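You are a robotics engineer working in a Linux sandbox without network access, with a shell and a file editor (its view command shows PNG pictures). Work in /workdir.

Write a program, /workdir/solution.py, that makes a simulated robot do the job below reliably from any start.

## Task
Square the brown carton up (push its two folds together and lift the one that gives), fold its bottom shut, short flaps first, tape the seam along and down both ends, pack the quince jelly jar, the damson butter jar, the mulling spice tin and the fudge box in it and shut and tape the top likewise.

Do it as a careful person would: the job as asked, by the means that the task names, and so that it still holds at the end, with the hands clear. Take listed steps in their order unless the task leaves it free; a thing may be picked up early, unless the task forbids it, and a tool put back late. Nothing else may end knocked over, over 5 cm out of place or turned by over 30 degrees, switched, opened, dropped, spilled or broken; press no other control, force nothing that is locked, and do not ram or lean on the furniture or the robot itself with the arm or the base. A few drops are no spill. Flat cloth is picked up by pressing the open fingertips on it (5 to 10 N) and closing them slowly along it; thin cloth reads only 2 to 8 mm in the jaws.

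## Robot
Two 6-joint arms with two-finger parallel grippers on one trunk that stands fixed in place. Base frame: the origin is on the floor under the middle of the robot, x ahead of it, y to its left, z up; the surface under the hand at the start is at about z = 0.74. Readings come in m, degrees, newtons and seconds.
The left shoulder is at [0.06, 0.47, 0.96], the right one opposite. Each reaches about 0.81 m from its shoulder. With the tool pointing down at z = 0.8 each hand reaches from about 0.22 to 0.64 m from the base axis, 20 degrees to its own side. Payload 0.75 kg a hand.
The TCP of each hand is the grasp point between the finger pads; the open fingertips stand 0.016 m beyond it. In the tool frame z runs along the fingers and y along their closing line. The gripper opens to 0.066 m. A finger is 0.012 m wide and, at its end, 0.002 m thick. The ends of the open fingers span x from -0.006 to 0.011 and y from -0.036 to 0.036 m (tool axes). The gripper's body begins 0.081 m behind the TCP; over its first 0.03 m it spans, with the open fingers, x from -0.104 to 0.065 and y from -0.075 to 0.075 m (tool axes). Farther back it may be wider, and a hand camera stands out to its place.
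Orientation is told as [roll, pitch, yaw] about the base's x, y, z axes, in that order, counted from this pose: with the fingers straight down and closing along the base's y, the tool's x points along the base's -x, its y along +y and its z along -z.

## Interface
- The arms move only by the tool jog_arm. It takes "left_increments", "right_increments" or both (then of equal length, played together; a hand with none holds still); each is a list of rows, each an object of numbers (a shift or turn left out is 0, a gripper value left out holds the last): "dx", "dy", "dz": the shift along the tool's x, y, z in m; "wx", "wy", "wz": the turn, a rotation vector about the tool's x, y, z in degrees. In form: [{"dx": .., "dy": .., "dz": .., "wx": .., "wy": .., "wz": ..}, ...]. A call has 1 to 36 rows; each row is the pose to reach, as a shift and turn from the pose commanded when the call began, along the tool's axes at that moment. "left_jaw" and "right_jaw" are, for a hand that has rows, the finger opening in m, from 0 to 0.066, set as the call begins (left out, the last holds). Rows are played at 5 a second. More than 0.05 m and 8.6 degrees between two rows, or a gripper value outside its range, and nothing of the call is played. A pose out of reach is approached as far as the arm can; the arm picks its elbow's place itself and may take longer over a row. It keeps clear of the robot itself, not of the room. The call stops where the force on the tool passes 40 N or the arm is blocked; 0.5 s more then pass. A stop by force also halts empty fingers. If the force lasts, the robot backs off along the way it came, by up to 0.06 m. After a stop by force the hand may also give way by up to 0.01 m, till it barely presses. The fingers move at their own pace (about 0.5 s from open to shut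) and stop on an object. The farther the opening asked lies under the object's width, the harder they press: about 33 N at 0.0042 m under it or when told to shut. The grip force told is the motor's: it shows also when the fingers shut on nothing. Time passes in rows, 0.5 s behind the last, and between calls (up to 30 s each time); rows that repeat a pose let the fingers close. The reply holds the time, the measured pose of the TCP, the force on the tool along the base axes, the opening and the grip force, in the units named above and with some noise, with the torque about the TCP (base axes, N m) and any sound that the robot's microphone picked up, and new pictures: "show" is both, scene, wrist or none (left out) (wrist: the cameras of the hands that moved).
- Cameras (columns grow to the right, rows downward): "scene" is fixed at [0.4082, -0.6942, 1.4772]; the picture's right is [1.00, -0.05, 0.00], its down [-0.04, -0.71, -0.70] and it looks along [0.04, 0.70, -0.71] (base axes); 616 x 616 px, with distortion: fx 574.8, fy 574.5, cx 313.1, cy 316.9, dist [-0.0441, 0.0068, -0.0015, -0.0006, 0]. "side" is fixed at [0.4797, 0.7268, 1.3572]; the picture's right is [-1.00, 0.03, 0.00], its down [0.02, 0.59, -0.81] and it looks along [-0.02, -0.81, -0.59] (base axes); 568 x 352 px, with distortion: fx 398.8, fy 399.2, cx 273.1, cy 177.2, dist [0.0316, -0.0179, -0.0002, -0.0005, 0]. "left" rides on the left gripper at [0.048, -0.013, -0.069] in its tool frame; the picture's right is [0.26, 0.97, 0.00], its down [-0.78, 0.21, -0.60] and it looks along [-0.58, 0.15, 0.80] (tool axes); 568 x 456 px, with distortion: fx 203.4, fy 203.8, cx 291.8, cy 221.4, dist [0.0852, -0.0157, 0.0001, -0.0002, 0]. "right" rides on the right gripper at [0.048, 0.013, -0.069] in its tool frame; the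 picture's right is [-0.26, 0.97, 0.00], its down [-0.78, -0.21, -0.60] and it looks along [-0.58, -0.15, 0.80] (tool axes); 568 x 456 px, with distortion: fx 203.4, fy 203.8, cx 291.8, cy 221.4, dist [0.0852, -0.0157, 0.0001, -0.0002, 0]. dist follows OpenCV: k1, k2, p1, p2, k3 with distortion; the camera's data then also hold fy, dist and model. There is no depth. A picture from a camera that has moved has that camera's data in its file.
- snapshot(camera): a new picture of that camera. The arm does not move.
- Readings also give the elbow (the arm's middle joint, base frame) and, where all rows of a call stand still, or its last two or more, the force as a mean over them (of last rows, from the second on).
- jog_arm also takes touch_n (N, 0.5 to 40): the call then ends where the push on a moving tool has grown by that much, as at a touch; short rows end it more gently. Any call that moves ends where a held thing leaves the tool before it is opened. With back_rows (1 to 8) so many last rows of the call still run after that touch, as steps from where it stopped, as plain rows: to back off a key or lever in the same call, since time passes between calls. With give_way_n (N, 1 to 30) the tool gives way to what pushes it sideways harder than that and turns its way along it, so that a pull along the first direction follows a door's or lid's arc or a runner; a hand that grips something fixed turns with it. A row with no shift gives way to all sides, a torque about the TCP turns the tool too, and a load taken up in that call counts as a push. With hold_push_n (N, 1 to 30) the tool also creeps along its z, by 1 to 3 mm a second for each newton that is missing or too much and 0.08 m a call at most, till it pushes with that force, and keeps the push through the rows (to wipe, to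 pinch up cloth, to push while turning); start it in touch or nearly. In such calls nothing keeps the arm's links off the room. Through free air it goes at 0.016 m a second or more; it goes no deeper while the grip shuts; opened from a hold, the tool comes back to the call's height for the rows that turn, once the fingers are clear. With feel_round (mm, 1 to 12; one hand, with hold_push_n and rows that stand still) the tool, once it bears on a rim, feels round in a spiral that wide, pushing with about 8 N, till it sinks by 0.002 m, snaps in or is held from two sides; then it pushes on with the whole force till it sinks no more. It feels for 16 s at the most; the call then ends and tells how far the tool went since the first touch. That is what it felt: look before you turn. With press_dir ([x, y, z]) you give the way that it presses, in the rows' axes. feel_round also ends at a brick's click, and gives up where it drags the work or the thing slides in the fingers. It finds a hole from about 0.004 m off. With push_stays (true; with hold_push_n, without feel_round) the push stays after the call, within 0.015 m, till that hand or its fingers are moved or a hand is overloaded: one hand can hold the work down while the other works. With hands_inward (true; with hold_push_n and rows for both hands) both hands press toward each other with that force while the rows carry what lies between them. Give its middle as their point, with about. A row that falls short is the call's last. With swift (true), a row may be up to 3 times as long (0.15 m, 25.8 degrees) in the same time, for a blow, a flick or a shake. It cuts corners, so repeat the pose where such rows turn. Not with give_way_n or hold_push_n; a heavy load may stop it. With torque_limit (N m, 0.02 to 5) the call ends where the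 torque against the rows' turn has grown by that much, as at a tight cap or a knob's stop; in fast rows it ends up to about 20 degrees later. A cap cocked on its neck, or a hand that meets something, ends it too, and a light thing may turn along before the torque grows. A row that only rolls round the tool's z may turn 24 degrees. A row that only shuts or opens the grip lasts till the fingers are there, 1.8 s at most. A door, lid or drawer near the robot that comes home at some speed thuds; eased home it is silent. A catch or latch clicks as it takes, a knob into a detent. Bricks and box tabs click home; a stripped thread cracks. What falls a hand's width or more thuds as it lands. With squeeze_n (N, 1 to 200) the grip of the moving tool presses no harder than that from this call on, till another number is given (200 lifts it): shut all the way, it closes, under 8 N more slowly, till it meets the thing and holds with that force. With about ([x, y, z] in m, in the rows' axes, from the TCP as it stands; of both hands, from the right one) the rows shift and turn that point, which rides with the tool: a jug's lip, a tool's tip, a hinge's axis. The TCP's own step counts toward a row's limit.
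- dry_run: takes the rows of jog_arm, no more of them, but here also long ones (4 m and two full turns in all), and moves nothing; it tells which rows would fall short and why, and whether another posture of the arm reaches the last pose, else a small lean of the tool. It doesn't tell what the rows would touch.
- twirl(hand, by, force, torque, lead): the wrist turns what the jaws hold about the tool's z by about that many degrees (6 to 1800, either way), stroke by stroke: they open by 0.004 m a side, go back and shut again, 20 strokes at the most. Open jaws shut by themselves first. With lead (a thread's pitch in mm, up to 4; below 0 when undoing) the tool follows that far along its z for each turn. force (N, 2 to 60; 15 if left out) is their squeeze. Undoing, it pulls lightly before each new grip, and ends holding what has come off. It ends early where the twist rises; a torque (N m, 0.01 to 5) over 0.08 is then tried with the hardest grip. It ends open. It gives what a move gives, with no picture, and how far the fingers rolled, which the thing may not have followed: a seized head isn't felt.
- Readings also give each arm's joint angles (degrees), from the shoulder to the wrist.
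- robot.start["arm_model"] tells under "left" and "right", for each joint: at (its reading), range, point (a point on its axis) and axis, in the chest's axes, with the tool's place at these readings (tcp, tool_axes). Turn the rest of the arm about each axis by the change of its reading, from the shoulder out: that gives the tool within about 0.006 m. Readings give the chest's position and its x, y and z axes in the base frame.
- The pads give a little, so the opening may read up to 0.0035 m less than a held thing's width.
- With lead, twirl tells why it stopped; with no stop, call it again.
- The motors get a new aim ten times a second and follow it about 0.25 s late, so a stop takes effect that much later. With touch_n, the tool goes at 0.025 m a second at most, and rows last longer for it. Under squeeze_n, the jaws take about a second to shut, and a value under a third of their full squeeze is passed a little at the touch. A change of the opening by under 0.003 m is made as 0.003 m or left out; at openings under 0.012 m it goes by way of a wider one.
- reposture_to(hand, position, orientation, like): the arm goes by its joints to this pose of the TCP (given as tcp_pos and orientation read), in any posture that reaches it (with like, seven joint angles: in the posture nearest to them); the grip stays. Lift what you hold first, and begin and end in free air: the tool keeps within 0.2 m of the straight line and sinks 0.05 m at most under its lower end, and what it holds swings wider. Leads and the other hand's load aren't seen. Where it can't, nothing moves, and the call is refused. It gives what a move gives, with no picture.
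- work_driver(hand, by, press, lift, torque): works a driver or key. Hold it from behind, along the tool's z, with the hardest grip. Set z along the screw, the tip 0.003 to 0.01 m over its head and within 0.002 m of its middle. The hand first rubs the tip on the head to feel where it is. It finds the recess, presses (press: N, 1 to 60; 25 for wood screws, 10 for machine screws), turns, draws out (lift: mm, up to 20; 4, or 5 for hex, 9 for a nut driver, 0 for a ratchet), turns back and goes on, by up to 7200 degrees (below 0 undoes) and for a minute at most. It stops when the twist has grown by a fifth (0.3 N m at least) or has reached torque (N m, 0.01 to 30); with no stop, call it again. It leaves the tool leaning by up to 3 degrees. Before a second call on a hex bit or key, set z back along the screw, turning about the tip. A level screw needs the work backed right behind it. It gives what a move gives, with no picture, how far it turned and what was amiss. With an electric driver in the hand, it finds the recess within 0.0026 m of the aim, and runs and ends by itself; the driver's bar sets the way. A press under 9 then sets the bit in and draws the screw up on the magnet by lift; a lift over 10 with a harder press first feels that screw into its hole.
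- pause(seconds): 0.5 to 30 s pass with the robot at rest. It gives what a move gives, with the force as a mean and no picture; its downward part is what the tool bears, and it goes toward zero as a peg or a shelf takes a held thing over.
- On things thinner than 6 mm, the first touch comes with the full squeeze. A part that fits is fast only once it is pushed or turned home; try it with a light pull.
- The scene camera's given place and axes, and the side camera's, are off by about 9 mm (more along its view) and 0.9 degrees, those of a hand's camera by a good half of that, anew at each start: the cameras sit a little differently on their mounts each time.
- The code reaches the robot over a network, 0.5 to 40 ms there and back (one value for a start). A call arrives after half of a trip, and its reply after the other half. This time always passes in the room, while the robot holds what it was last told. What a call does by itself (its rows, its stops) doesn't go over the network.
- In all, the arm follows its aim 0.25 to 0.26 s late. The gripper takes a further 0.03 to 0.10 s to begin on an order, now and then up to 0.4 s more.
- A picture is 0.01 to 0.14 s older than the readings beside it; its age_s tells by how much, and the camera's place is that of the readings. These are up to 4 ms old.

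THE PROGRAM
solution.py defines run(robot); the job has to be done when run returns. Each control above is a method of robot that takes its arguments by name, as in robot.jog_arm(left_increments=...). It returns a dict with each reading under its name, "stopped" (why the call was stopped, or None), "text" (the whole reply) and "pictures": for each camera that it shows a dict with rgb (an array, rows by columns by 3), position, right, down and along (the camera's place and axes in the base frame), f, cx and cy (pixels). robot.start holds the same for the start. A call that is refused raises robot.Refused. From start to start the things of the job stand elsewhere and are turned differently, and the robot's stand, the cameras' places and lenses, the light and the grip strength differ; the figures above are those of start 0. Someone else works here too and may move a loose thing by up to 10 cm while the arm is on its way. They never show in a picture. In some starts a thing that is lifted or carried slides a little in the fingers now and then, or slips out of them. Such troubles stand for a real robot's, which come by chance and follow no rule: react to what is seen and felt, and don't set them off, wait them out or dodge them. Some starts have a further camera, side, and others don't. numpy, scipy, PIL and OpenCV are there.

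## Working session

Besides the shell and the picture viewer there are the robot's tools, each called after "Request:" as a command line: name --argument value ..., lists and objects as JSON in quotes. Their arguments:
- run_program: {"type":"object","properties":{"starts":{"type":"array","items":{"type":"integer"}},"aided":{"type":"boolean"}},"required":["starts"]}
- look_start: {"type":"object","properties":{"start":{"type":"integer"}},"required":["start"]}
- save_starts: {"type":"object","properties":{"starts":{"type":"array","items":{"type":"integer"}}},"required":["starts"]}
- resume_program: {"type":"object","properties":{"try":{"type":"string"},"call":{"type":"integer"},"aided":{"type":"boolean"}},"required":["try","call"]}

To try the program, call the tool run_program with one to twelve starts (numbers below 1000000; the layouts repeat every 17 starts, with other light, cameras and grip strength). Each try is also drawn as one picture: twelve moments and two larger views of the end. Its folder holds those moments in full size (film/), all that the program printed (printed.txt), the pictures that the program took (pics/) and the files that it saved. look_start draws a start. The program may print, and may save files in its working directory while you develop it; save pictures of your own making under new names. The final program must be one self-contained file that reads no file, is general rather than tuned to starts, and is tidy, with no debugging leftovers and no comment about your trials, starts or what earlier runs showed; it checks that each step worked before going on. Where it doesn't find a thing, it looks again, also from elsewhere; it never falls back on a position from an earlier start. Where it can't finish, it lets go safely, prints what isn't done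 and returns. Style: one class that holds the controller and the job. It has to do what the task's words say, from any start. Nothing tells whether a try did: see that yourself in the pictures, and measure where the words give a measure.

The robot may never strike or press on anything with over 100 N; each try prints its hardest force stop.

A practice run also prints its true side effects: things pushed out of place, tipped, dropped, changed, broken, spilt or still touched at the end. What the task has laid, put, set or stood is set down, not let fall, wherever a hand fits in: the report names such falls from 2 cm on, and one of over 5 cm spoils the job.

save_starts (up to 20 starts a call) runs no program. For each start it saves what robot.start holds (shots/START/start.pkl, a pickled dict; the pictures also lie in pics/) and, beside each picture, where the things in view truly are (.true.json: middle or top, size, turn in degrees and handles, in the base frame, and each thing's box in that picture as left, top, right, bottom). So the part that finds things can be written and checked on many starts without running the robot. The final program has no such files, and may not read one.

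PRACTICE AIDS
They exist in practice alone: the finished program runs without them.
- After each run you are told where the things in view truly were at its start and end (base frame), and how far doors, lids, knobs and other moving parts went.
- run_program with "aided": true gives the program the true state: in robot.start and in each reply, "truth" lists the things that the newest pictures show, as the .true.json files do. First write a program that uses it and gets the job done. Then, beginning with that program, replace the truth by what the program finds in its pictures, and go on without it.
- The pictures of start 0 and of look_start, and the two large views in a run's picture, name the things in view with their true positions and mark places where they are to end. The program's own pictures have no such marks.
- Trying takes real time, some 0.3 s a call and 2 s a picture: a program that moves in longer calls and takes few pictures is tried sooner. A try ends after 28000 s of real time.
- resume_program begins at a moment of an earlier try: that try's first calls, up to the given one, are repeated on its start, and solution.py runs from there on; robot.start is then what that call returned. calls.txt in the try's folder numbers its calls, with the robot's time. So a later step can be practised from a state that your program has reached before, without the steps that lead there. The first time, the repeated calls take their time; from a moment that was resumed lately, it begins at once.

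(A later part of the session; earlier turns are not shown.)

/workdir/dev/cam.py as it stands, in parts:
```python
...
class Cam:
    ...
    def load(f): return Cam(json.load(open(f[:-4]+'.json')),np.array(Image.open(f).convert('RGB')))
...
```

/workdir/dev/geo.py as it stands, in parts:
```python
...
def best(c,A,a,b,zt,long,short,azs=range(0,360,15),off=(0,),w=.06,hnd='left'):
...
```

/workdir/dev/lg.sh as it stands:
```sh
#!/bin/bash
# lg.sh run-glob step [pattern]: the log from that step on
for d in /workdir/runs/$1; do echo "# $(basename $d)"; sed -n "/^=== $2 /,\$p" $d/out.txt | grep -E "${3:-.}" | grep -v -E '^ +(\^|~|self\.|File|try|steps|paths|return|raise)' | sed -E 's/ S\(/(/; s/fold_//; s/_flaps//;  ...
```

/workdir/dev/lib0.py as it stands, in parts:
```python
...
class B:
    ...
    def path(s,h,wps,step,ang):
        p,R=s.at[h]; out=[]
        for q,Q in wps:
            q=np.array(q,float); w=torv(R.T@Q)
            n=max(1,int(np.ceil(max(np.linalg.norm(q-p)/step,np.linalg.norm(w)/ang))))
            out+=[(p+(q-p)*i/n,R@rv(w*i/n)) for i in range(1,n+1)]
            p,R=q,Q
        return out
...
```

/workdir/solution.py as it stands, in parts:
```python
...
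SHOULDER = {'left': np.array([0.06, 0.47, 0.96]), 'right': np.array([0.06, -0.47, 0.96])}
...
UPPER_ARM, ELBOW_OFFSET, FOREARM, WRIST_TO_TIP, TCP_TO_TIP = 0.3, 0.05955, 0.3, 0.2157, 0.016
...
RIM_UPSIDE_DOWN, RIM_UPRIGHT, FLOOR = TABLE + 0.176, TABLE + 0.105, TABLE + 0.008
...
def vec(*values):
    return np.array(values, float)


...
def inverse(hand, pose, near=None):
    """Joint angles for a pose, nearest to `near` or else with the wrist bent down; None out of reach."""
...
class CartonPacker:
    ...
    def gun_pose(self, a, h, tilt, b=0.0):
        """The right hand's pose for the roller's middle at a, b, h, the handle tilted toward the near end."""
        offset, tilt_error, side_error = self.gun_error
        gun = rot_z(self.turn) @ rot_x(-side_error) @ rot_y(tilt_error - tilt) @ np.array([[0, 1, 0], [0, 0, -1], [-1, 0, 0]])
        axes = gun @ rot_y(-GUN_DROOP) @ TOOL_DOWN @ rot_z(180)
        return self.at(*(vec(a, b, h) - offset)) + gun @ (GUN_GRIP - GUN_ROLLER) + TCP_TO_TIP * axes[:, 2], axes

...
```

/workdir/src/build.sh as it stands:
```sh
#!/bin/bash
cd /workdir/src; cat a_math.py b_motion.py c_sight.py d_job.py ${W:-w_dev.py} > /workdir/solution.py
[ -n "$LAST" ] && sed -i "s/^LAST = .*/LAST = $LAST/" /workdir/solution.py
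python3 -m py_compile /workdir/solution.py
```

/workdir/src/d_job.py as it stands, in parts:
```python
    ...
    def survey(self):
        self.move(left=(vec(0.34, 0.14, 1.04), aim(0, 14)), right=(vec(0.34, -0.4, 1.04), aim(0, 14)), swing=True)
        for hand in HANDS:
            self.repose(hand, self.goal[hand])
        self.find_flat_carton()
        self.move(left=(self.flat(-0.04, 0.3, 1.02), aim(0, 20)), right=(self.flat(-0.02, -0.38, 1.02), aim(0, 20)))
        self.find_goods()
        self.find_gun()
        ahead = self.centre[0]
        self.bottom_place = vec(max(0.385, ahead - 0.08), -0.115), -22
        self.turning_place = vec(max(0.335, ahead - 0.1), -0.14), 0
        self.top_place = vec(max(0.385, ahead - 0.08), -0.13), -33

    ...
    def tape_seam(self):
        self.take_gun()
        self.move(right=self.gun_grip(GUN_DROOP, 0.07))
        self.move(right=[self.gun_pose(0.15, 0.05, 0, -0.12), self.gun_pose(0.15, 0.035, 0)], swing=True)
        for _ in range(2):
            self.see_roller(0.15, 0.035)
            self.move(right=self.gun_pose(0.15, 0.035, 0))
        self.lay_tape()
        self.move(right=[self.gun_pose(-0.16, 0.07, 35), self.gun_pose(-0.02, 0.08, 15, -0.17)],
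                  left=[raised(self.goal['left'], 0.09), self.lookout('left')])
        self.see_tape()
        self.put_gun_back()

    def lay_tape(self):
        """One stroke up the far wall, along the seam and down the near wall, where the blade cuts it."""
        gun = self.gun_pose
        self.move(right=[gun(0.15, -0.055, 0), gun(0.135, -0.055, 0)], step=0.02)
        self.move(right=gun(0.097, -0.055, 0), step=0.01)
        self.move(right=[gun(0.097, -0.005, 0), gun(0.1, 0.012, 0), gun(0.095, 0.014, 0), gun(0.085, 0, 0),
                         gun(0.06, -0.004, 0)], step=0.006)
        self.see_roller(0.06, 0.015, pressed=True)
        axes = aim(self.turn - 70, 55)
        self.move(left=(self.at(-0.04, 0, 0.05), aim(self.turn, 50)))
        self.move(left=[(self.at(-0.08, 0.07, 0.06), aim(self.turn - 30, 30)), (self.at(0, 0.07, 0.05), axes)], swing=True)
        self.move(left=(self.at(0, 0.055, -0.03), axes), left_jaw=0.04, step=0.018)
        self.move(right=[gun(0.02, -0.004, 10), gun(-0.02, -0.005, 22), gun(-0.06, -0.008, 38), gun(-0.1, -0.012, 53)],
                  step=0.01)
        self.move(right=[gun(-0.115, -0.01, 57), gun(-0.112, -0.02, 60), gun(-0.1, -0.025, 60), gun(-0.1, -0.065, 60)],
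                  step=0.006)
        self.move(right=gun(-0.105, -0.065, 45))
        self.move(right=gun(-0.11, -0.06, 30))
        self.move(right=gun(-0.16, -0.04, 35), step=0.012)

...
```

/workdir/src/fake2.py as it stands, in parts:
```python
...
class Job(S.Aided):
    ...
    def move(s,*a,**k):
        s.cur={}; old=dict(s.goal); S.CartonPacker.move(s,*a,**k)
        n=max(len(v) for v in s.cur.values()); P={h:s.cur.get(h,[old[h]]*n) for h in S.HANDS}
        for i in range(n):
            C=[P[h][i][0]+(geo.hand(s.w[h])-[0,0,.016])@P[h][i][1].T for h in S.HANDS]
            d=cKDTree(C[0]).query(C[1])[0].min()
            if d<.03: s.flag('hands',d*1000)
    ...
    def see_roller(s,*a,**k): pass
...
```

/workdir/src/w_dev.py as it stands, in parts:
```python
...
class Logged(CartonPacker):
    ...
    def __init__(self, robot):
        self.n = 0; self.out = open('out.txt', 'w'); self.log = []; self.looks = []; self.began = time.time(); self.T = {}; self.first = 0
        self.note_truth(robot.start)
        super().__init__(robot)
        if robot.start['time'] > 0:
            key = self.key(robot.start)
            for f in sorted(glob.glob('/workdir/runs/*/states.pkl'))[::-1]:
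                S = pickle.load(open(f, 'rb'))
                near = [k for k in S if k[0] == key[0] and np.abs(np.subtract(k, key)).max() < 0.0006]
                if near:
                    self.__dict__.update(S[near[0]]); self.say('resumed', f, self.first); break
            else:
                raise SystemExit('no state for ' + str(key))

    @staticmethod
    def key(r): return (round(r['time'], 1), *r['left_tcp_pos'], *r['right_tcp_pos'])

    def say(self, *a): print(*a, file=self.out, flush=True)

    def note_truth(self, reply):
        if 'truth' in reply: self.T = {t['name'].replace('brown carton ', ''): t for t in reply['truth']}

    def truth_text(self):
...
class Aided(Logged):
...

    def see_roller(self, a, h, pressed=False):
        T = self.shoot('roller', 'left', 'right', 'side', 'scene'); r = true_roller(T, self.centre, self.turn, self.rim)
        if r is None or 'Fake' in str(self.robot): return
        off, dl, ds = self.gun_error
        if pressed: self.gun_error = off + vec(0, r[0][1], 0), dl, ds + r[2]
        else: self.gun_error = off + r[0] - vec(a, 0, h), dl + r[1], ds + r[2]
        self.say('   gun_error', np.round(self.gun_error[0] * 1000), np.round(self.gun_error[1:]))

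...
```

View /tmp/m.png

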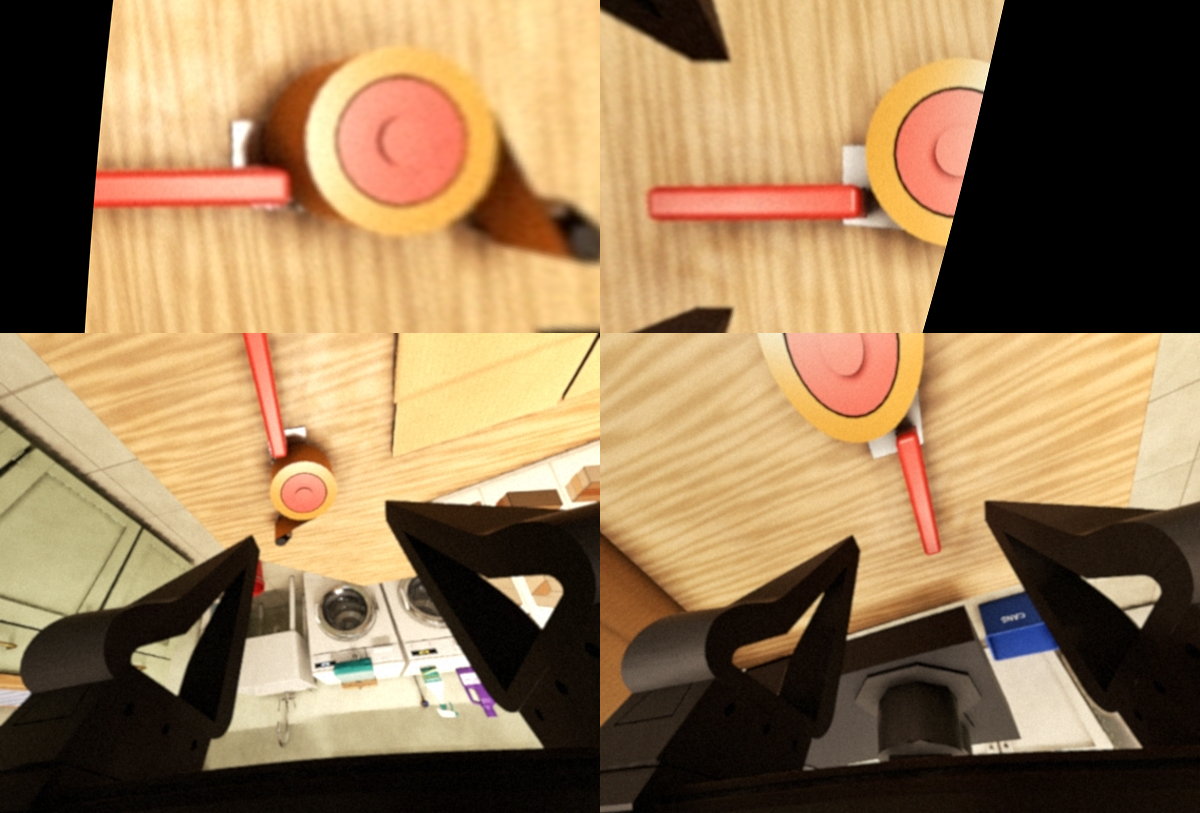

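```bash
cd /workdir/src; cat > /tmp/t.py <<'E'
import sys; sys.path[:0]=['/workdir','/workdir/dev']
import solution as S, numpy as np, lib0
from solution import *
np.set_printoptions(precision=3,suppress=True,linewidth=200)
j=object.__new__(CartonPacker); j.rim=RIM_UPSIDE_DOWN; j.gun_error=vec(0,0,-.012),0,0
for c,A in (((.44,-.124),-20),((.42,-.124),-20),((.40,-.124),-20),((.38,-.124),-20),((.36,-.124),-20),((.42,-.124),-30),((.42,-.15),-20),((.42,-.10),-15)):
  j.centre=vec(*c); j.turn=A; o=''
  for args in ((.15,.035,0),(.15,.035,6),(.15,.035,12),(.15,-.055,12),(.06,0,12),(-.1,-.065,60),(-.16,-.04,35)):
    p=j.gun_pose(*args); w=p[0]-WRIST_TO_TIP*p[1][:,2]; q=inverse('right',p)
    o+=f" {np.linalg.norm(w-SHOULDER['right']):.3f}"+(f"/{q[2]:.0f},{q[4]:.0f}" if q is not None else '/X')
  print(c,A,o)
E
python3 /tmp/t.py; grep -h "stand_up:45[0-9]" /workdir/runs/04[12]*/out.txt | cut -c1-75 | awk 'NR%6==1||NR%6==0' | head -20
```

```text
(0.44, -0.124) -20  0.635/X 0.613/X 0.590/38,75 0.542/64,56 0.519/73,56 0.370/116,59 0.407/107,48
(0.42, -0.124) -20  0.619/X 0.597/31,82 0.575/48,71 0.526/71,54 0.506/78,55 0.372/116,62 0.407/107,50
(0.4, -0.124) -20  0.603/22,90 0.582/43,77 0.560/56,68 0.510/76,51 0.493/82,53 0.374/115,64 0.407/107,53
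(0.38, -0.124) -20  0.588/39,83 0.567/52,74 0.546/63,66 0.495/82,49 0.480/86,52 0.378/114,67 0.408/107,56
(0.36, -0.124) -20  0.573/49,79 0.553/59,71 0.532/68,64 0.479/87,48 0.468/90,51 0.382/113,69 0.410/106,58
(0.42, -0.124) -30  0.588/39,79 0.570/51,71 0.551/60,64 0.501/80,47 0.494/82,50 0.437/99,69 0.459/93,60
(0.42, -0.15) -20  0.613/X 0.590/37,81 0.567/53,71 0.517/74,54 0.495/82,55 0.347/121,62 0.385/112,50
(0.42, -0.1) -15  0.641/X 0.619/X 0.595/33,78 0.548/62,58 0.523/72,57 0.361/118,58 0.401/108,46
[81] stand_up:450 t=81.6 S(402,-120,866) A-18 t90 sk-1 F0 L-7 N0 R0 |r e=[0
[83] stand_up:452 t=85.1 S(412,-120,866) A-22 t90 sk1 F0 L-0 N0 R0 |r e=[ 1
[78] stand_up:451 t=76.4 S(371,-107,866) A-22 t90 sk20 F-0 L-1 N0 R0 |l e=[
[83] stand_up:458 t=86.1 S(410,-124,866) A-18 t90 sk-1 F-0 L-6 N1 R0 |r e=[
[80] stand_up:451 t=77.3 S(385,-110,866) A-22 t90 sk13 F-0 L1 N0 R0 |l e=[-
[85] stand_up:458 t=87.1 S(414,-122,866) A-19 t90 sk-2 F-0 L1 N0 R0 |r e=[ 
[81] stand_up:451 t=79.4 S(387,-114,867) A-22 t90 sk10 F-0 L1 N-0 R0 |l e=[
[86] stand_up:458 t=89.3 S(397,-120,866) A-22 t90 sk2 F-0 L1 N0 R0 |r e=[ 0
```

```bash
cd /workdir/src; python3 - <<'E'
s=open('d_job.py').read()
s=s.replace("vec(max(0.385, ahead - 0.08), -0.115), -22","vec(max(0.36, ahead - 0.085), -0.108), -22")
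s=s.replace("""        self.move(right=[self.gun_pose(0.15, 0.05, 0, -0.12), self.gun_pose(0.15, 0.035, 0)], swing=True)
        for _ in range(2):
            self.see_roller(0.15, 0.035)
            self.move(right=self.gun_pose(0.15, 0.035, 0))
""","""        self.move(right=[self.gun_pose(0.13, 0.06, 14, -0.14), self.gun_pose(0.143, 0.045, 14)], swing=True)
        for _ in range(2):
            self.see_roller(0.143, 0.045, 14)
            self.move(right=self.gun_pose(0.143, 0.045, 14))
""")
s=s.replace("""        self.move(right=[gun(0.15, -0.055, 0), gun(0.135, -0.055, 0)], step=0.02)
        self.move(right=gun(0.097, -0.055, 0), step=0.01)
        self.move(right=[gun(0.097, -0.005, 0), gun(0.1, 0.012, 0), gun(0.095, 0.014, 0), gun(0.085, 0, 0),
                         gun(0.06, -0.004, 0)], step=0.006)
        self.see_roller(0.06, 0.015, pressed=True)
""","""        self.move(right=gun(0.143, -0.055, 14), step=0.02)
        self.move(right=gun(0.097, -0.055, 14), step=0.01)
        self.move(right=[gun(0.097, -0.005, 12), gun(0.1, 0.012, 10), gun(0.095, 0.014, 10), gun(0.085, 0, 10),
                         gun(0.06, -0.004, 10)], step=0.006)
        self.see_roller(0.06, 0.015, 10, pressed=True)
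""").replace("gun(0.02, -0.004, 10), gun(-0.02, -0.005, 22)","gun(0.02, -0.004, 14), gun(-0.02, -0.005, 24)")
open('d_job.py','w').write(s)
s=open('w_dev.py').read()
s=s.replace("def see_roller(self, a, h, pressed=False):","def see_roller(self, a, h, tilt, pressed=False):").replace("dl + r[1], ds + r[2]","dl + r[1] - tilt, ds + r[2]")
open('w_dev.py','w').write(s)
E
LAST=11 bash build.sh; python3 fake2.py 2 11 16 13 2>&1 | grep -v "q6" | cut -c1-200
```

```text
2 ok 349; 11 ok 329; 16 ok 343; 13 ok 342; 
2 stand_up 429 right platform : 2:20 11:20 16:18 13:18
2 stand_up 430 right platform : 2:20 11:20 16:16 13:16
2 stand_up 431 right platform : 16:20 13:20
3 fold_right_flap 516 right fast joint : 2:-22 11:-24 16:-24 13:-24
3 fold_short_flaps 484 hands : 2:14 11:14 16:14 13:14
3 fold_short_flaps 486 hands : 2:28 11:28 16:28 13:28
3 hold_seam 535 hands : 2:28 11:28 16:28 13:28
3 hold_seam 538 right fast joint : 2:-15 11:-17 16:-17 13:-17
3 twist_left_flap 503 hands : 2:24 11:24 16:24 13:24
3 twist_left_flap 503 left platform : 11:19 16:19 13:19
4 tape_seam 596 left fast joint : 11:-15 16:-15 13:-15
5 turn_over 647 right fast joint : 11:-16 16:-16 13:-16
8 pick 689 left quince jar : 2:9 11:8
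8 pick 690 left quince jar : 2:9 11:8
11 slide_to_top_place 766 left leaflet : 16:4 13:4
11 slide_to_top_place 766 right fast joint : 2:-15 11:-16 16:-16 13:-16
11 slide_to_top_place 766 right platform : 11:18 16:18 13:18
```

Request:
resume_program --try "043_start16" --call 123 --aided true

```text
start 16: the program crashed; ended at 124 s after 0 calls; force stops 0; side effects: gift carton back bottom is still touched; gift carton front bottom is still touched; picture: runs/044_start16/film.png
truly, at the start (base frame, m): brown carton middle [0.37, -0.19, 0.742], turned -90.0 degrees; quince jelly jar middle [0.45, 0.175, 0.784], turned -84.0 degrees; brown carton inside top [0.325, -0.19, 0.818], turned -90.0 degrees; damson butter jar middle [0.45, 0.085, 0.784], turned -84.0 degrees; mulling spice tin middle [0.35, 0.175, 0.773], turned -98.0 degrees; fudge box middle [0.35, 0.085, 0.766], turned -87.0 degrees; preserves board middle [0.4, 0.13, 0.744], turned -90.0 degrees; brown carton left bottom flap middle [0.285, -0.155, 0.748], turned to 0.0 degrees (shut 90.0, open 0.0); brown carton left wall middle [0.37, -0.155, 0.748], turned to 2.0 degrees (shut 90.0, open 0.0); brown carton front bottom flap middle [0.281, -0.19, 0.742], turned to 0.0 degrees (shut 90.0, open 0.0); brown carton left top flap middle [0.455, -0.155, 0.748], turned to 0.0 degrees (shut 90.0, open 0.0); brown carton back bottom flap middle [0.281, -0.34, 0.751], turned to 0.0 degrees (shut 90.0, open 0.0); brown carton back wall middle [0.37, -0.34, 0.751], turned to 178.0 degrees (shut 90.0, open 0.0); brown carton front top flap middle [0.459, -0.19, 0.742], turned to 0.0 degrees (shut 90.0, open 0.0); brown carton right bottom flap middle [0.285, -0.375, 0.744], turned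 to -0.0 degrees (shut 90.0, open 0.0); brown carton right wall middle [0.37, -0.375, 0.744], turned to 2.0 degrees (shut 90.0, open 0.0)
truly, at the end (base frame, m): brown carton middle [0.397, -0.195, 0.866], turned -20.0 degrees; quince jelly jar middle [0.45, 0.175, 0.784], turned -84.0 degrees; brown carton inside top [0.423, -0.123, 0.911], turned -20.0 degrees; damson butter jar middle [0.45, 0.085, 0.784], turned -84.0 degrees; mulling spice tin middle [0.35, 0.175, 0.773], turned -98.0 degrees; fudge box middle [0.35, 0.085, 0.766], turned -87.0 degrees; brown carton back bottom flap middle [0.44, -0.088, 0.917], turned to 90.3 degrees (shut 90.0, open 0.0); brown carton front bottom flap middle [0.41, -0.159, 0.92], turned to 86.0 degrees (shut 90.0, open 0.0); brown carton left bottom flap middle [0.356, -0.099, 0.913], turned to 90.0 degrees (shut 90.0, open 0.0); brown carton right bottom flap middle [0.495, -0.148, 0.913], turned to 90.0 degrees (shut 90.0, open 0.0); brown carton back wall middle [0.453, -0.052, 0.866], turned to 91.6 degrees (shut 90.0, open 0.0); brown carton left wall middle [0.32, -0.085, 0.866], turned to 88.4 degrees (shut 90.0, open 0.0); brown carton right wall middle [0.53, -0.161, 0.866], turned to 88.4 degrees (shut 90.0, open 0.0); brown carton back top flap middle [0.453, -0.053, 0.778], turned to 1.4 degrees (shut 90.0, open 0.0); brown carton front top flap middle [0.398, -0.192, 0.778], turned to 4.6 degrees (shut 90.0, open 0.0); brown carton left top flap middle [0.32, -0.085, 0.781], turned to -0.0 degrees (shut 90.0, open 0.0)
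truly, parts that move: brown carton left bottom flap turns from 90 (shut) to 0 (open) degrees: 0 at the start, 0 to 109.5 on the way, 90 at the end; brown carton left wall turns from 90 (shut) to 0 (open) degrees: 2 at the start, 2 to 92.1 on the way, 88.4 at the end; brown carton front bottom flap turns from 90 (shut) to 0 (open) degrees: 0 at the start, -4.9 to 90.3 on the way, 86 at the end; brown carton left top flap turns from 90 (shut) to 0 (open) degrees: 0 at the start, 0 to 0 on the way, -0 at the end; brown carton back bottom flap turns from 90 (shut) to 0 (open) degrees: 0 at the start, -3 to 90.3 on the way, 90.3 at the end; brown carton back wall turns from 90 (shut) to 0 (open) degrees: 178 at the start, 87.9 to 178 on the way, 91.6 at the end; brown carton front top flap turns from 90 (shut) to 0 (open) degrees: 0 at the start, 0 to 6.5 on the way, 4.6 at the end; brown carton right bottom flap turns from 90 (shut) to 0 (open) degrees: -0 at the start, -0 to 94.2 on the way, 90 at the end
no state for (124.4, 0.3997, -0.1183, 0.9374, 0.3187, -0.2779, 1.127)
```

```bash
cd /workdir; W=200 dev/lg.sh "044*" 4 | grep -v '^ see' | sed 's/F90 L90 N90//'
```

```text
# 044_start16
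```

```bash
cd /workdir/src; python3 - <<'E'
import pickle
print(list(pickle.load(open('/workdir/runs/043_start16/states.pkl','rb'))))
s=open('w_dev.py').read()
old=s[s.index("            for f in sorted(glob.glob('/workdir/runs/*/states.pkl'))[::-1]:"):s.index("    @staticmethod")]
new='''            best = (1e9,)
            for f in sorted(glob.glob('/workdir/runs/*/states.pkl'))[::-1]:
                for k, v in pickle.load(open(f, 'rb')).items():
                    d = np.abs(np.subtract(k, key)); d = max(d[0] * 0.002, d[1:].max())
                    if d < best[0]: best = (d, f, v)
            if best[0] > 0.006: raise SystemExit('no state for ' + str(key))
            self.__dict__.update(best[2]); self.say('resumed', best[:2], self.first)

'''
open('w_dev.py','w').write(s.replace(old,new))
E
LAST=11 bash build.sh
```

```text
[(87.1, 0.2044, -0.057, 1.0031, 0.4175, -0.1282, 1.0672), (124.3, 0.3998, -0.1185, 0.9376, 0.3188, -0.2776, 1.1266)]
```

Request:
resume_program --try "043_start16" --call 123 --aided true

```text
start 16: the program ran to its end; ended at 239 s after 66 calls; force stops 1, the hardest at 40 N; side effects: gift carton back bottom is still touched; picture: runs/045_start16/film.png
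truly, at the start (base frame, m): brown carton middle [0.37, -0.19, 0.742], turned -90.0 degrees; quince jelly jar middle [0.45, 0.175, 0.784], turned -84.0 degrees; brown carton inside top [0.325, -0.19, 0.818], turned -90.0 degrees; damson butter jar middle [0.45, 0.085, 0.784], turned -84.0 degrees; mulling spice tin middle [0.35, 0.175, 0.773], turned -98.0 degrees; fudge box middle [0.35, 0.085, 0.766], turned -87.0 degrees; preserves board middle [0.4, 0.13, 0.744], turned -90.0 degrees; brown carton left bottom flap middle [0.285, -0.155, 0.748], turned to 0.0 degrees (shut 90.0, open 0.0); brown carton left wall middle [0.37, -0.155, 0.748], turned to 2.0 degrees (shut 90.0, open 0.0); brown carton front bottom flap middle [0.281, -0.19, 0.742], turned to 0.0 degrees (shut 90.0, open 0.0); brown carton left top flap middle [0.455, -0.155, 0.748], turned to 0.0 degrees (shut 90.0, open 0.0); brown carton back bottom flap middle [0.281, -0.34, 0.751], turned to 0.0 degrees (shut 90.0, open 0.0); brown carton back wall middle [0.37, -0.34, 0.751], turned to 178.0 degrees (shut 90.0, open 0.0); brown carton front top flap middle [0.459, -0.19, 0.742], turned to 0.0 degrees (shut 90.0, open 0.0); brown carton right bottom flap middle [0.285, -0.375, 0.744], turned to -0.0 degrees (shut 90.0, open 0.0); brown carton right wall middle [0.37, -0.375, 0.744], turned to 2.0 degrees (shut 90.0, open 0.0)
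truly, at the end (base frame, m): brown carton middle [0.412, -0.216, 0.866], turned -16.0 degrees; quince jelly jar middle [0.45, 0.175, 0.784], turned -84.0 degrees; brown carton inside top [0.433, -0.142, 0.911], turned -16.0 degrees; damson butter jar middle [0.45, 0.085, 0.784], turned -84.0 degrees; mulling spice tin middle [0.35, 0.175, 0.773], turned -98.0 degrees; fudge box middle [0.35, 0.085, 0.766], turned -87.0 degrees; brown carton left bottom flap middle [0.364, -0.123, 0.913], turned to 90.0 degrees (shut 90.0, open 0.0); brown carton left wall middle [0.327, -0.112, 0.866], turned to 88.3 degrees (shut 90.0, open 0.0); brown carton back bottom flap middle [0.447, -0.106, 0.917], turned to 90.3 degrees (shut 90.0, open 0.0); brown carton front top flap middle [0.412, -0.215, 0.778], turned to 1.5 degrees (shut 90.0, open 0.0); brown carton front bottom flap middle [0.422, -0.179, 0.917], turned to 90.2 degrees (shut 90.0, open 0.0); brown carton back wall middle [0.458, -0.069, 0.866], turned to 91.7 degrees (shut 90.0, open 0.0); brown carton left top flap middle [0.327, -0.112, 0.782], turned to -0.0 degrees (shut 90.0, open 0.0); brown carton right bottom flap middle [0.506, -0.161, 0.913], turned to 90.0 degrees (shut 90.0, open 0.0); brown carton back top flap middle [0.458, -0.068, 0.778], turned to -1.1 degrees (shut 90.0, open 0.0); brown carton right wall middle [0.542, -0.173, 0.866], turned to 88.3 degrees (shut 90.0, open 0.0)
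truly, parts that move: brown carton left bottom flap turns from 90 (shut) to 0 (open) degrees: 0 at the start, 0 to 90 on the way, 90 at the end; brown carton left wall turns from 90 (shut) to 0 (open) degrees: 2 at the start, 2 to 88.4 on the way, 88.3 at the end; brown carton front bottom flap turns from 90 (shut) to 0 (open) degrees: 0 at the start, 0 to 90.3 on the way, 90.2 at the end; brown carton left top flap turns from 90 (shut) to 0 (open) degrees: 0 at the start, 0 to 0 on the way, -0 at the end; brown carton back bottom flap turns from 90 (shut) to 0 (open) degrees: 0 at the start, 0 to 90.3 on the way, 90.3 at the end; brown carton back wall turns from 90 (shut) to 0 (open) degrees: 178 at the start, 91.6 to 178 on the way, 91.7 at the end; brown carton front top flap turns from 90 (shut) to 0 (open) degrees: 0 at the start, 0 to 4.6 on the way, 1.5 at the end; brown carton right bottom flap turns from 90 (shut) to 0 (open) degrees: -0 at the start, -0 to 90 on the way, 90 at the end
```

```bash
cd /workdir; W=200 dev/lg.sh "045*" 4 | grep -v '^ see' | sed 's/F90 L90 N90//'
```

```text
# 045_start16
=== 4 tape the bottom call=123 W=0
[125] take_gun:568(425,-124,866) A-20 t90 sk1  R86 |r e=[1 0 0] F=[-11 5 -1] w=65
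 gun [0.449, -0.602, 0.769] -9.0 0
[128] take_gun:571(425,-124,866) A-20 t90 sk1  R86 |r e=[2 -2 3] F=[3 -1 5] w=65
[129] take_gun:572(425,-124,866) A-20 t90 sk1  R86 |r e=[0 -1 -1] F=[1 0 4] w=65
[130] take_gun:573(425,-124,866) A-20 t90 sk1  R86 |r e=[0 -1 -2] F=[-5 2 6] w=22
[131] take_gun:576(425,-124,866) A-20 t90 sk1  R86 |r e=[-1 0 -4] F=[-14 5 -5] w=22 G[0.525, -0.612, 0.869] y-11.0 t48
[132] take_gun:577(425,-124,866) A-20 t90 sk1  R86 |r e=[-1 0 -3] F=[-12 5 -5] w=22 G[0.525, -0.612, 0.869] y-10.0 t48
[133] tape_seam:590(425,-124,866) A-20 t90 sk1  R86 |r e=[2 -1 -9] F=[1 0 -12] w=22 G[0.527, -0.614, 0.932] y-11.0 t48
[135] tape_seam:591(425,-124,866) A-20 t90 sk1  R86 |r e=[0 0 -7] F=[-19 -9 -17] w=22 roller[142 -24 42] l13 s-5
 gun_error [-1. -22. -14.] [-2. -5.]
[140] tape_seam:594(425,-124,866) A-20 t90 sk1  R86 |r e=[3 1 -16] F=[23 11 6] w=22 roller[144 -1 34] l14 s-1
 gun_error [-0. -23. -25.] [-2. -6.]
[145] tape_seam:594(425,-124,866) A-20 t90 sk1  R86 |r e=[2 3 -16] F=[19 8 4] w=22 roller[141 2 45] l14 s0
[146] lay_tape:604(425,-124,866) A-20 t90 sk1  R86 |r e=[-1 2 -13] F=[12 5 -1] w=22 roller[139 3 -52] l14 s1
[147] lay_tape:605(426,-122,866) A-20 t90 sk2  R86 |r e=[12 -10 -14] F=[24 6 -3] w=22 roller[136 -4 -51] l22 s1
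[148] lay_tape:606(426,-122,866) A-20 t90 sk2  R90 |r e=[0 -1 5] F=[16 6 9] w=22 HEARD rip,rip,rip roller[71 3 15] l14 s2
 gun_error [-0. -20. -25.] [-2. -4.]
[153] lay_tape:610(426,-122,866) A-20 t90 sk2  R90 |l e=[2 1 -5] F=[1 0 -7] w=66 roller[71 3 15] l14 s2
[154] lay_tape:611(426,-122,866) A-20 t90 sk2  R90 |l e=[0 0 1] F=[2 -1 5] w=66 roller[71 3 15] l14 s2
[155] lay_tape:612(424,-132,866) A-20 t90 sk2  R90 |l e=[3 -4 34] F=[-4 6 18] w=39 roller[67 -1 15] l13 s1
[156] lay_tape:613(424,-132,866) A-20 t90 sk2  R90 |r e=[1 -1 -2] F=[2 -10 -2] w=22 HEARD rip,rip,rip,rip roller[-83 1 16] l58 s0
[157] lay_tape:615(424,-132,866) A-20 t90 sk2  R90 |r e=[1 4 14] F=[0 4 13] w=24 HEARD rip,rip roller[-66 4 17] l76 s-4
[158] lay_tape:617(424,-133,866) A-20 t90 sk2  R90 |r e=[0 1 18] F=[-2 0 3] w=25 roller[-56 -11 16] l63 s-8
[159] lay_tape:618(424,-133,866) A-20 t90 sk2  R90 |r e=[1 0 26] F=[-1 1 5] w=26 HEARD rip roller[-49 -18 17] l49 s-9
[160] lay_tape:619(424,-133,866) A-20 t90 sk2  R90 |r e=[-1 -1 5] F=[2 -11 -2] w=24 HEARD rip roller[-122 -29 7] l47 s-11
[161] tape_seam:596(425,-129,866) A-20 t90 sk2  R90 |l e=[2 1 -3] F=[2 -1 -7] w=40 |r e=[1 1 -6] F=[-8 -3 -14] w=22 HEARD snap roller[-41 -195 88] l9 s-6
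[167] put_gun_back:581(425,-129,866) A-20 t90 sk2  R90 |r e=[-2 1 -3] F=[-16 6 -9] w=22 G[0.531, -0.618, 0.959] y-17.0 t46
[168] put_gun_back:582(425,-129,866) A-20 t90 sk2  R90 |r e=[0 -2 2] F=[2 -1 3] w=22 G[0.457, -0.606, 0.775] y-11.0 t3
[169] put_gun_back:584(425,-129,866) A-20 t90 sk2  R90 |r e=[0 -1 2] F=[1 0 1] w=66
[170] put_gun_back:585(425,-129,866) A-20 t90 sk2  R90 |r e=[0 -2 -1] F=[0 0 -8] w=66
 gun [0.455, -0.606, 0.769] -12.0 0
=== 5 turn it over call=172 W=557
[174] turn_over:642(425,-129,866) A-20 t90 sk2  R90 |r e=[1 0 -2] F=[-4 -3 -5] w=66
[179] turn_over:645(425,-129,866) A-20 t90 sk2  R90 |l e=[-1 0 2] F=[-20 13 -2] w=66 |r e=[0 0 0] F=[0 -1 7] w=66
[184] turn_over:647(426,-126,866) A-20 t90 sk2  R90 |l e=[0 2 2] F=[-7 7 3] w=66 |r e=[1 1 2] F=[-9 -5 3] w=66
[185] squeeze:635(427,-124,866) A-20 t90 sk1  R90 |l e=[4 6 1] F=[-19 20 2] w=66 |r e=[1 -2 -1] F=[-10 -9 5] w=66
[186] squeeze:635(428,-122,866) A-19 t90 sk2  R90 |l e=[9 12 -2] F=[-12 20 3] w=66 |r e=[2 -4 -3] F=[-12 -14 4] w=66
[188] turn_over:658(435,-143,866) A-16 t90 sk1  R90 |l e=[0 0 0] F=[3 -6 1] w=66 |r e=[0 0 0] F=[4 2 -5] w=66 STOP stopped in row 11 (left hand): the force on the tool passed its limit at 4
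=== FAILED Traceback (most recent call last):
RuntimeError: an arm was blocked
```

```bash
cd /workdir/runs/045_start16; ls pics | grep png | tr '\n' ' '; python3 /workdir/dev/mont.py n=4 $(ls pics/*.png | grep -v 000_ | sed -n '7,26p' )
```

```text
146_scene.png 150_right.png 151_scene.png 162_left.png 163_right.png 164_side.png 165_scene.png 167_left.png 168_right.png 169_side.png 170_scene.png 176_left.png 177_right.png 178_side.png 179_scene.png 191_left.png 192_right.png 193_side.png 194_scene.png 201_right.png 202_scene.png 205_left.png 206_right.png 207_side.png 208_scene.png 210_left.png 211_right.png 212_side.png 213_scene.png 220_scene.png 20
```

View /tmp/m.png

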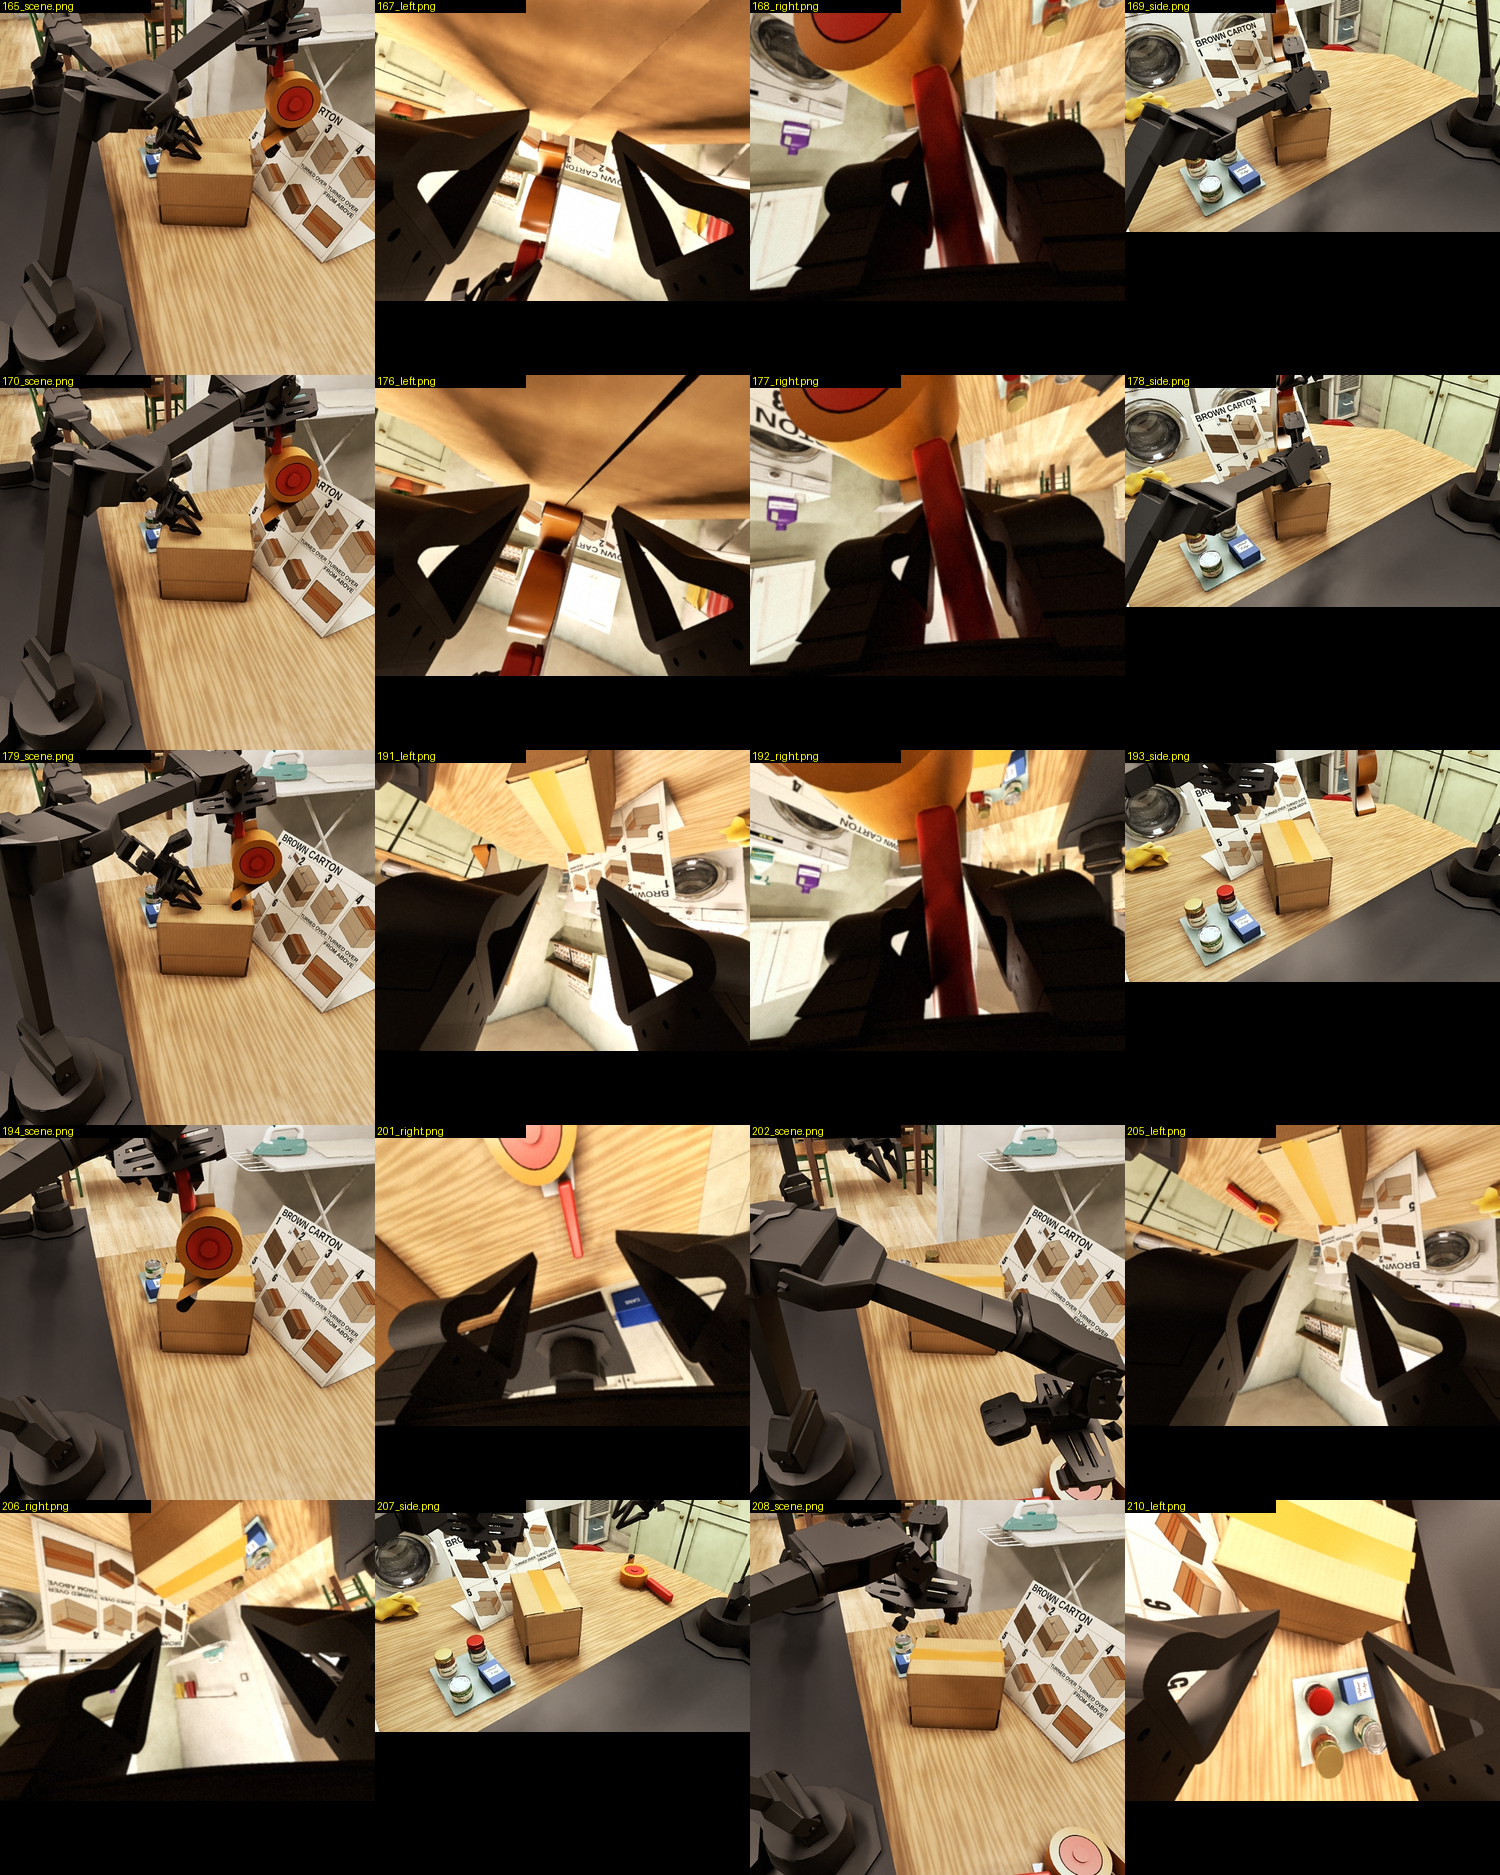

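```bash
cd /workdir/runs/045_start16; python3 - <<'E'
import pickle,numpy as np
L=pickle.load(open('log.pkl','rb'))
for e in L:
    if e['n'] in (184,186,187,188): 
        print(e['n'],e['control'],e['L'].get('stopped')); print({k:v for k,v in e['L'].items() if k not in('text','truth','stopped') and 'chest' not in k and 'elbow' not in k})
E
ls film; python3 /workdir/dev/mont.py n=3 w=420 pics/213_scene.png pics/212_side.png pics/211_right.png pics/22*.png
```

```text
184 jog_arm None
{'time': 226.4, 'left_tcp_pos': [0.4588, -0.0353, 0.8602], 'left_orientation': [-0.2, 44.8, 69.9], 'left_wrist_force': [-6.6, 6.7, 2.9], 'left_ft_torque': [-0.01, 0.25, -0.18], 'left_grip_width': 0.0661, 'left_grasp_force': 0.0, 'left_joint angles': [39.9, 59.2, 0.0, 42.5, 45.8, 67.7, 95.6], 'right_tcp_pos': [0.3929, -0.2198, 0.8606], 'right_orientation': [-0.4, 45.0, -110.5], 'right_wrist_force': [-9.0, -5.2, 3.2], 'right_ft_torque': [0.27, 0.13, 0.14], 'right_grip_width': 0.0657, 'right_grasp_force': 0.0, 'right_joint angles': [22.4, 12.9, 0.0, 129.5, 84.0, 31.8, 59.5], "left joints allow a turn about the tool's z of": [270.0, -80.0], "right joints allow a turn about the tool's z of": [110.0, -230.0]}
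186 jog_arm None
{'time': 227.8, 'left_tcp_pos': [0.4635, -0.0342, 0.8569], 'left_orientation': [-1.2, 43.8, 69.4], 'left_wrist_force': [-11.8, 19.9, 3.0], 'left_ft_torque': [-0.02, 0.31, -0.5], 'left_grip_width': 0.0661, 'left_grasp_force': 0.1, 'left_joint angles': [39.8, 59.7, 0.0, 41.6, 44.5, 67.4, 95.9], 'right_tcp_pos': [0.3973, -0.2156, 0.8557], 'right_orientation': [0.8, 44.4, -109.4], 'right_wrist_force': [-12.4, -14.1, 3.7], 'right_ft_torque': [0.29, 0.15, 0.39], 'right_grip_width': 0.0657, 'right_grasp_force': 0.0, 'right_joint angles': [23.2, 14.1, 0.0, 128.4, 84.3, 30.6, 59.0], "left joints allow a turn about the tool's z of": [270.0, -70.0], "right joints allow a turn about the tool's z of": [110.0, -230.0]}
187 jog_arm None
{'time': 235.6, 'left_tcp_pos': [0.3478, -0.051, 0.9511], 'left_orientation': [-55.3, -55.8, -41.4], 'left_wrist_force': [12.0, -10.4, -5.9], 'left_ft_torque': [-0.2, 0.22, -0.18], 'left_grip_width': 0.0661, 'left_grasp_force': 0.0, 'left_joint angles': [45.9, 33.5, 0.0, 89.2, 91.4, 51.5, -88.3], 'right_tcp_pos': [0.3424, -0.2275, 0.9557], 'right_orientation': [54.7, -56.2, 39.0], 'right_wrist_force': [7.2, 0.1, -6.4], 'right_ft_torque': [0.26, 0.16, 0.14], 'right_grip_width': 0.0657, 'right_grasp_force': 0.1, 'right_joint angles': [10.1, 10.9, 0.0, 127.2, 78.3, 75.1, -107.7], "left joints allow a turn about the tool's z of": [80.0, -260.0], "right joints allow a turn about the tool's z of": [280.0, -60.0]}
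188 jog_arm stopped in row 11 (left hand): the force on the tool passed its limit at 40 N (the readings are from after the stop); the commanded pose is now the measured one
{'time': 238.6, 'left_tcp_pos': [0.3451, -0.0667, 0.9286], 'left_orientation': [10.4, -52.2, -98.9], 'left_wrist_force': [2.7, -5.6, 0.9], 'left_ft_torque': [0.03, -0.25, 0.25], 'left_grip_width': 0.0661, 'left_grasp_force': 0.0, 'left_joint angles': [54.1, 30.0, 0.0, 88.0, 62.9, 28.2, -88.4], 'right_tcp_pos': [0.3334, -0.2281, 0.8522], 'right_orientation': [0.7, -45.7, 89.9], 'right_wrist_force': [3.9, 1.8, -4.6], 'right_ft_torque': [-0.31, -0.19, -0.11], 'right_grip_width': 0.0657, 'right_grasp_force': 0.1, 'right_joint angles': [19.8, 12.6, 0.0, 133.1, 73.4, 44.9, -130.4], "left joints allow a turn about the tool's z of": [80.0, -260.0], "right joints allow a turn about the tool's z of": [300.0, -40.0], 'stops so far': '1, the hardest at 40 N', 'stopped in row 11 (left hand)': 'the force on the tool passed its limit at 40 N (the readings are from after the stop); the commanded pose is now the measured one'}
00_124s.png
01_132s.png
02_133s.png
03_154s.png
04_157s.png
05_166s.png
06_180s.png
07_193s.png
08_210s.png
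09_225s.png
10_239s.png
11_239s.png
4
```

View /tmp/m.png

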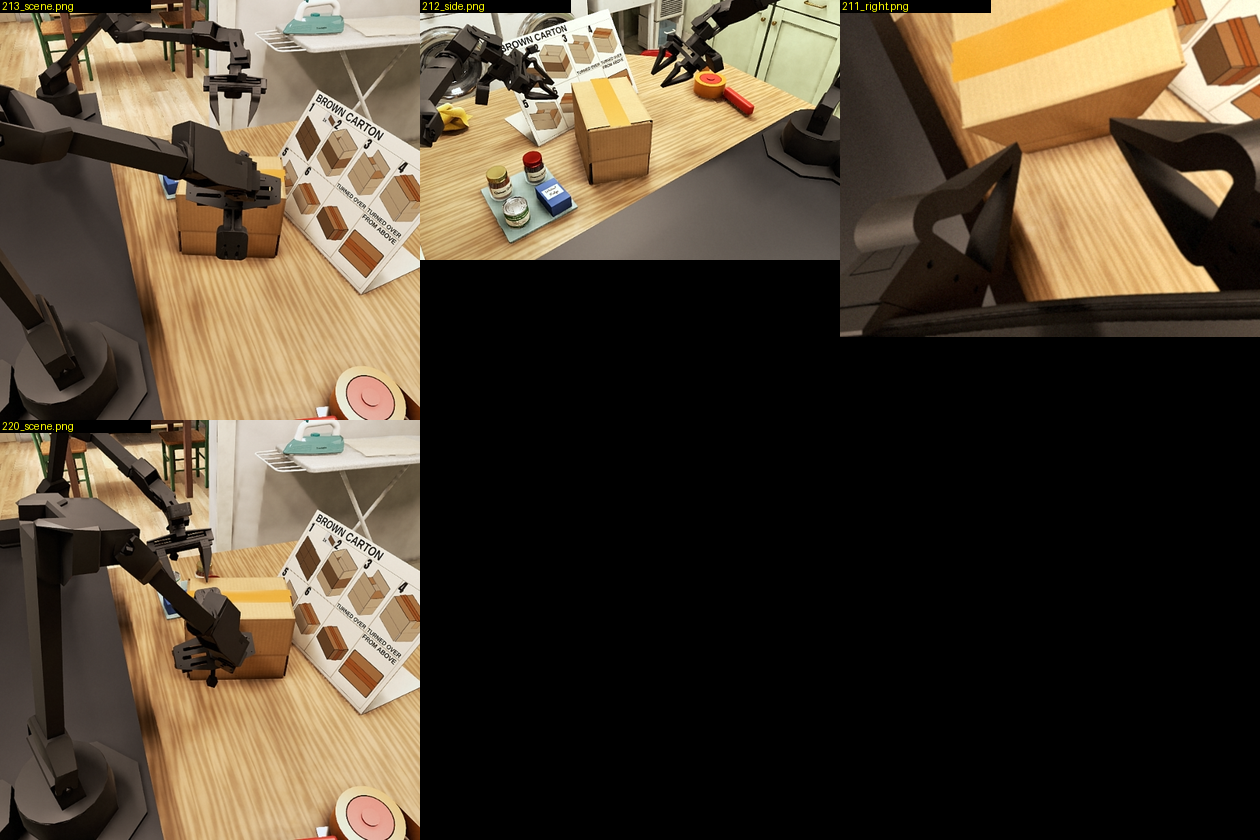

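```bash
cd /workdir/runs/045_start16; python3 - <<'E'
import pickle,numpy as np
L=pickle.load(open('log.pkl','rb'))
for e in L:
    if e['n'] in (186,187,188): 
        print(e['n'],[(t['name'][6:],t['centre'],t.get('tilt'),t.get('yaw')) for t in e['L']['truth'] if t['name']=='brown carton'], [l for l in e['L']['text'].splitlines() if 'heard' in l])
E
tail -5 calls.txt | cut -c1-200; grep -l -i "flip\|turn" /workdir/runs/0[0-2]*/solution.py | head
```

```text
186 [('carton', [0.4, -0.193, 0.866], 90, -19.0)] []
187 [('carton', [0.412, -0.215, 0.866], 90, -16.0)] []
188 [('carton', [0.412, -0.216, 0.866], 90, -16.0)] []
185 227.1 s jog_arm
186 227.8 s jog_arm
187 235.6 s jog_arm
188 238.6 s jog_arm
189 238.6 s snapshot
/workdir/runs/002_start0/solution.py
/workdir/runs/003_start0/solution.py
/workdir/runs/005_start0/solution.py
/workdir/runs/006_start0/solution.py
/workdir/runs/007_start0/solution.py
/workdir/runs/008_start0/solution.py
/workdir/runs/009_start0/solution.py
/workdir/runs/010_start0/solution.py
/workdir/runs/011_start4/solution.py
/workdir/runs/012_start1/solution.py
```

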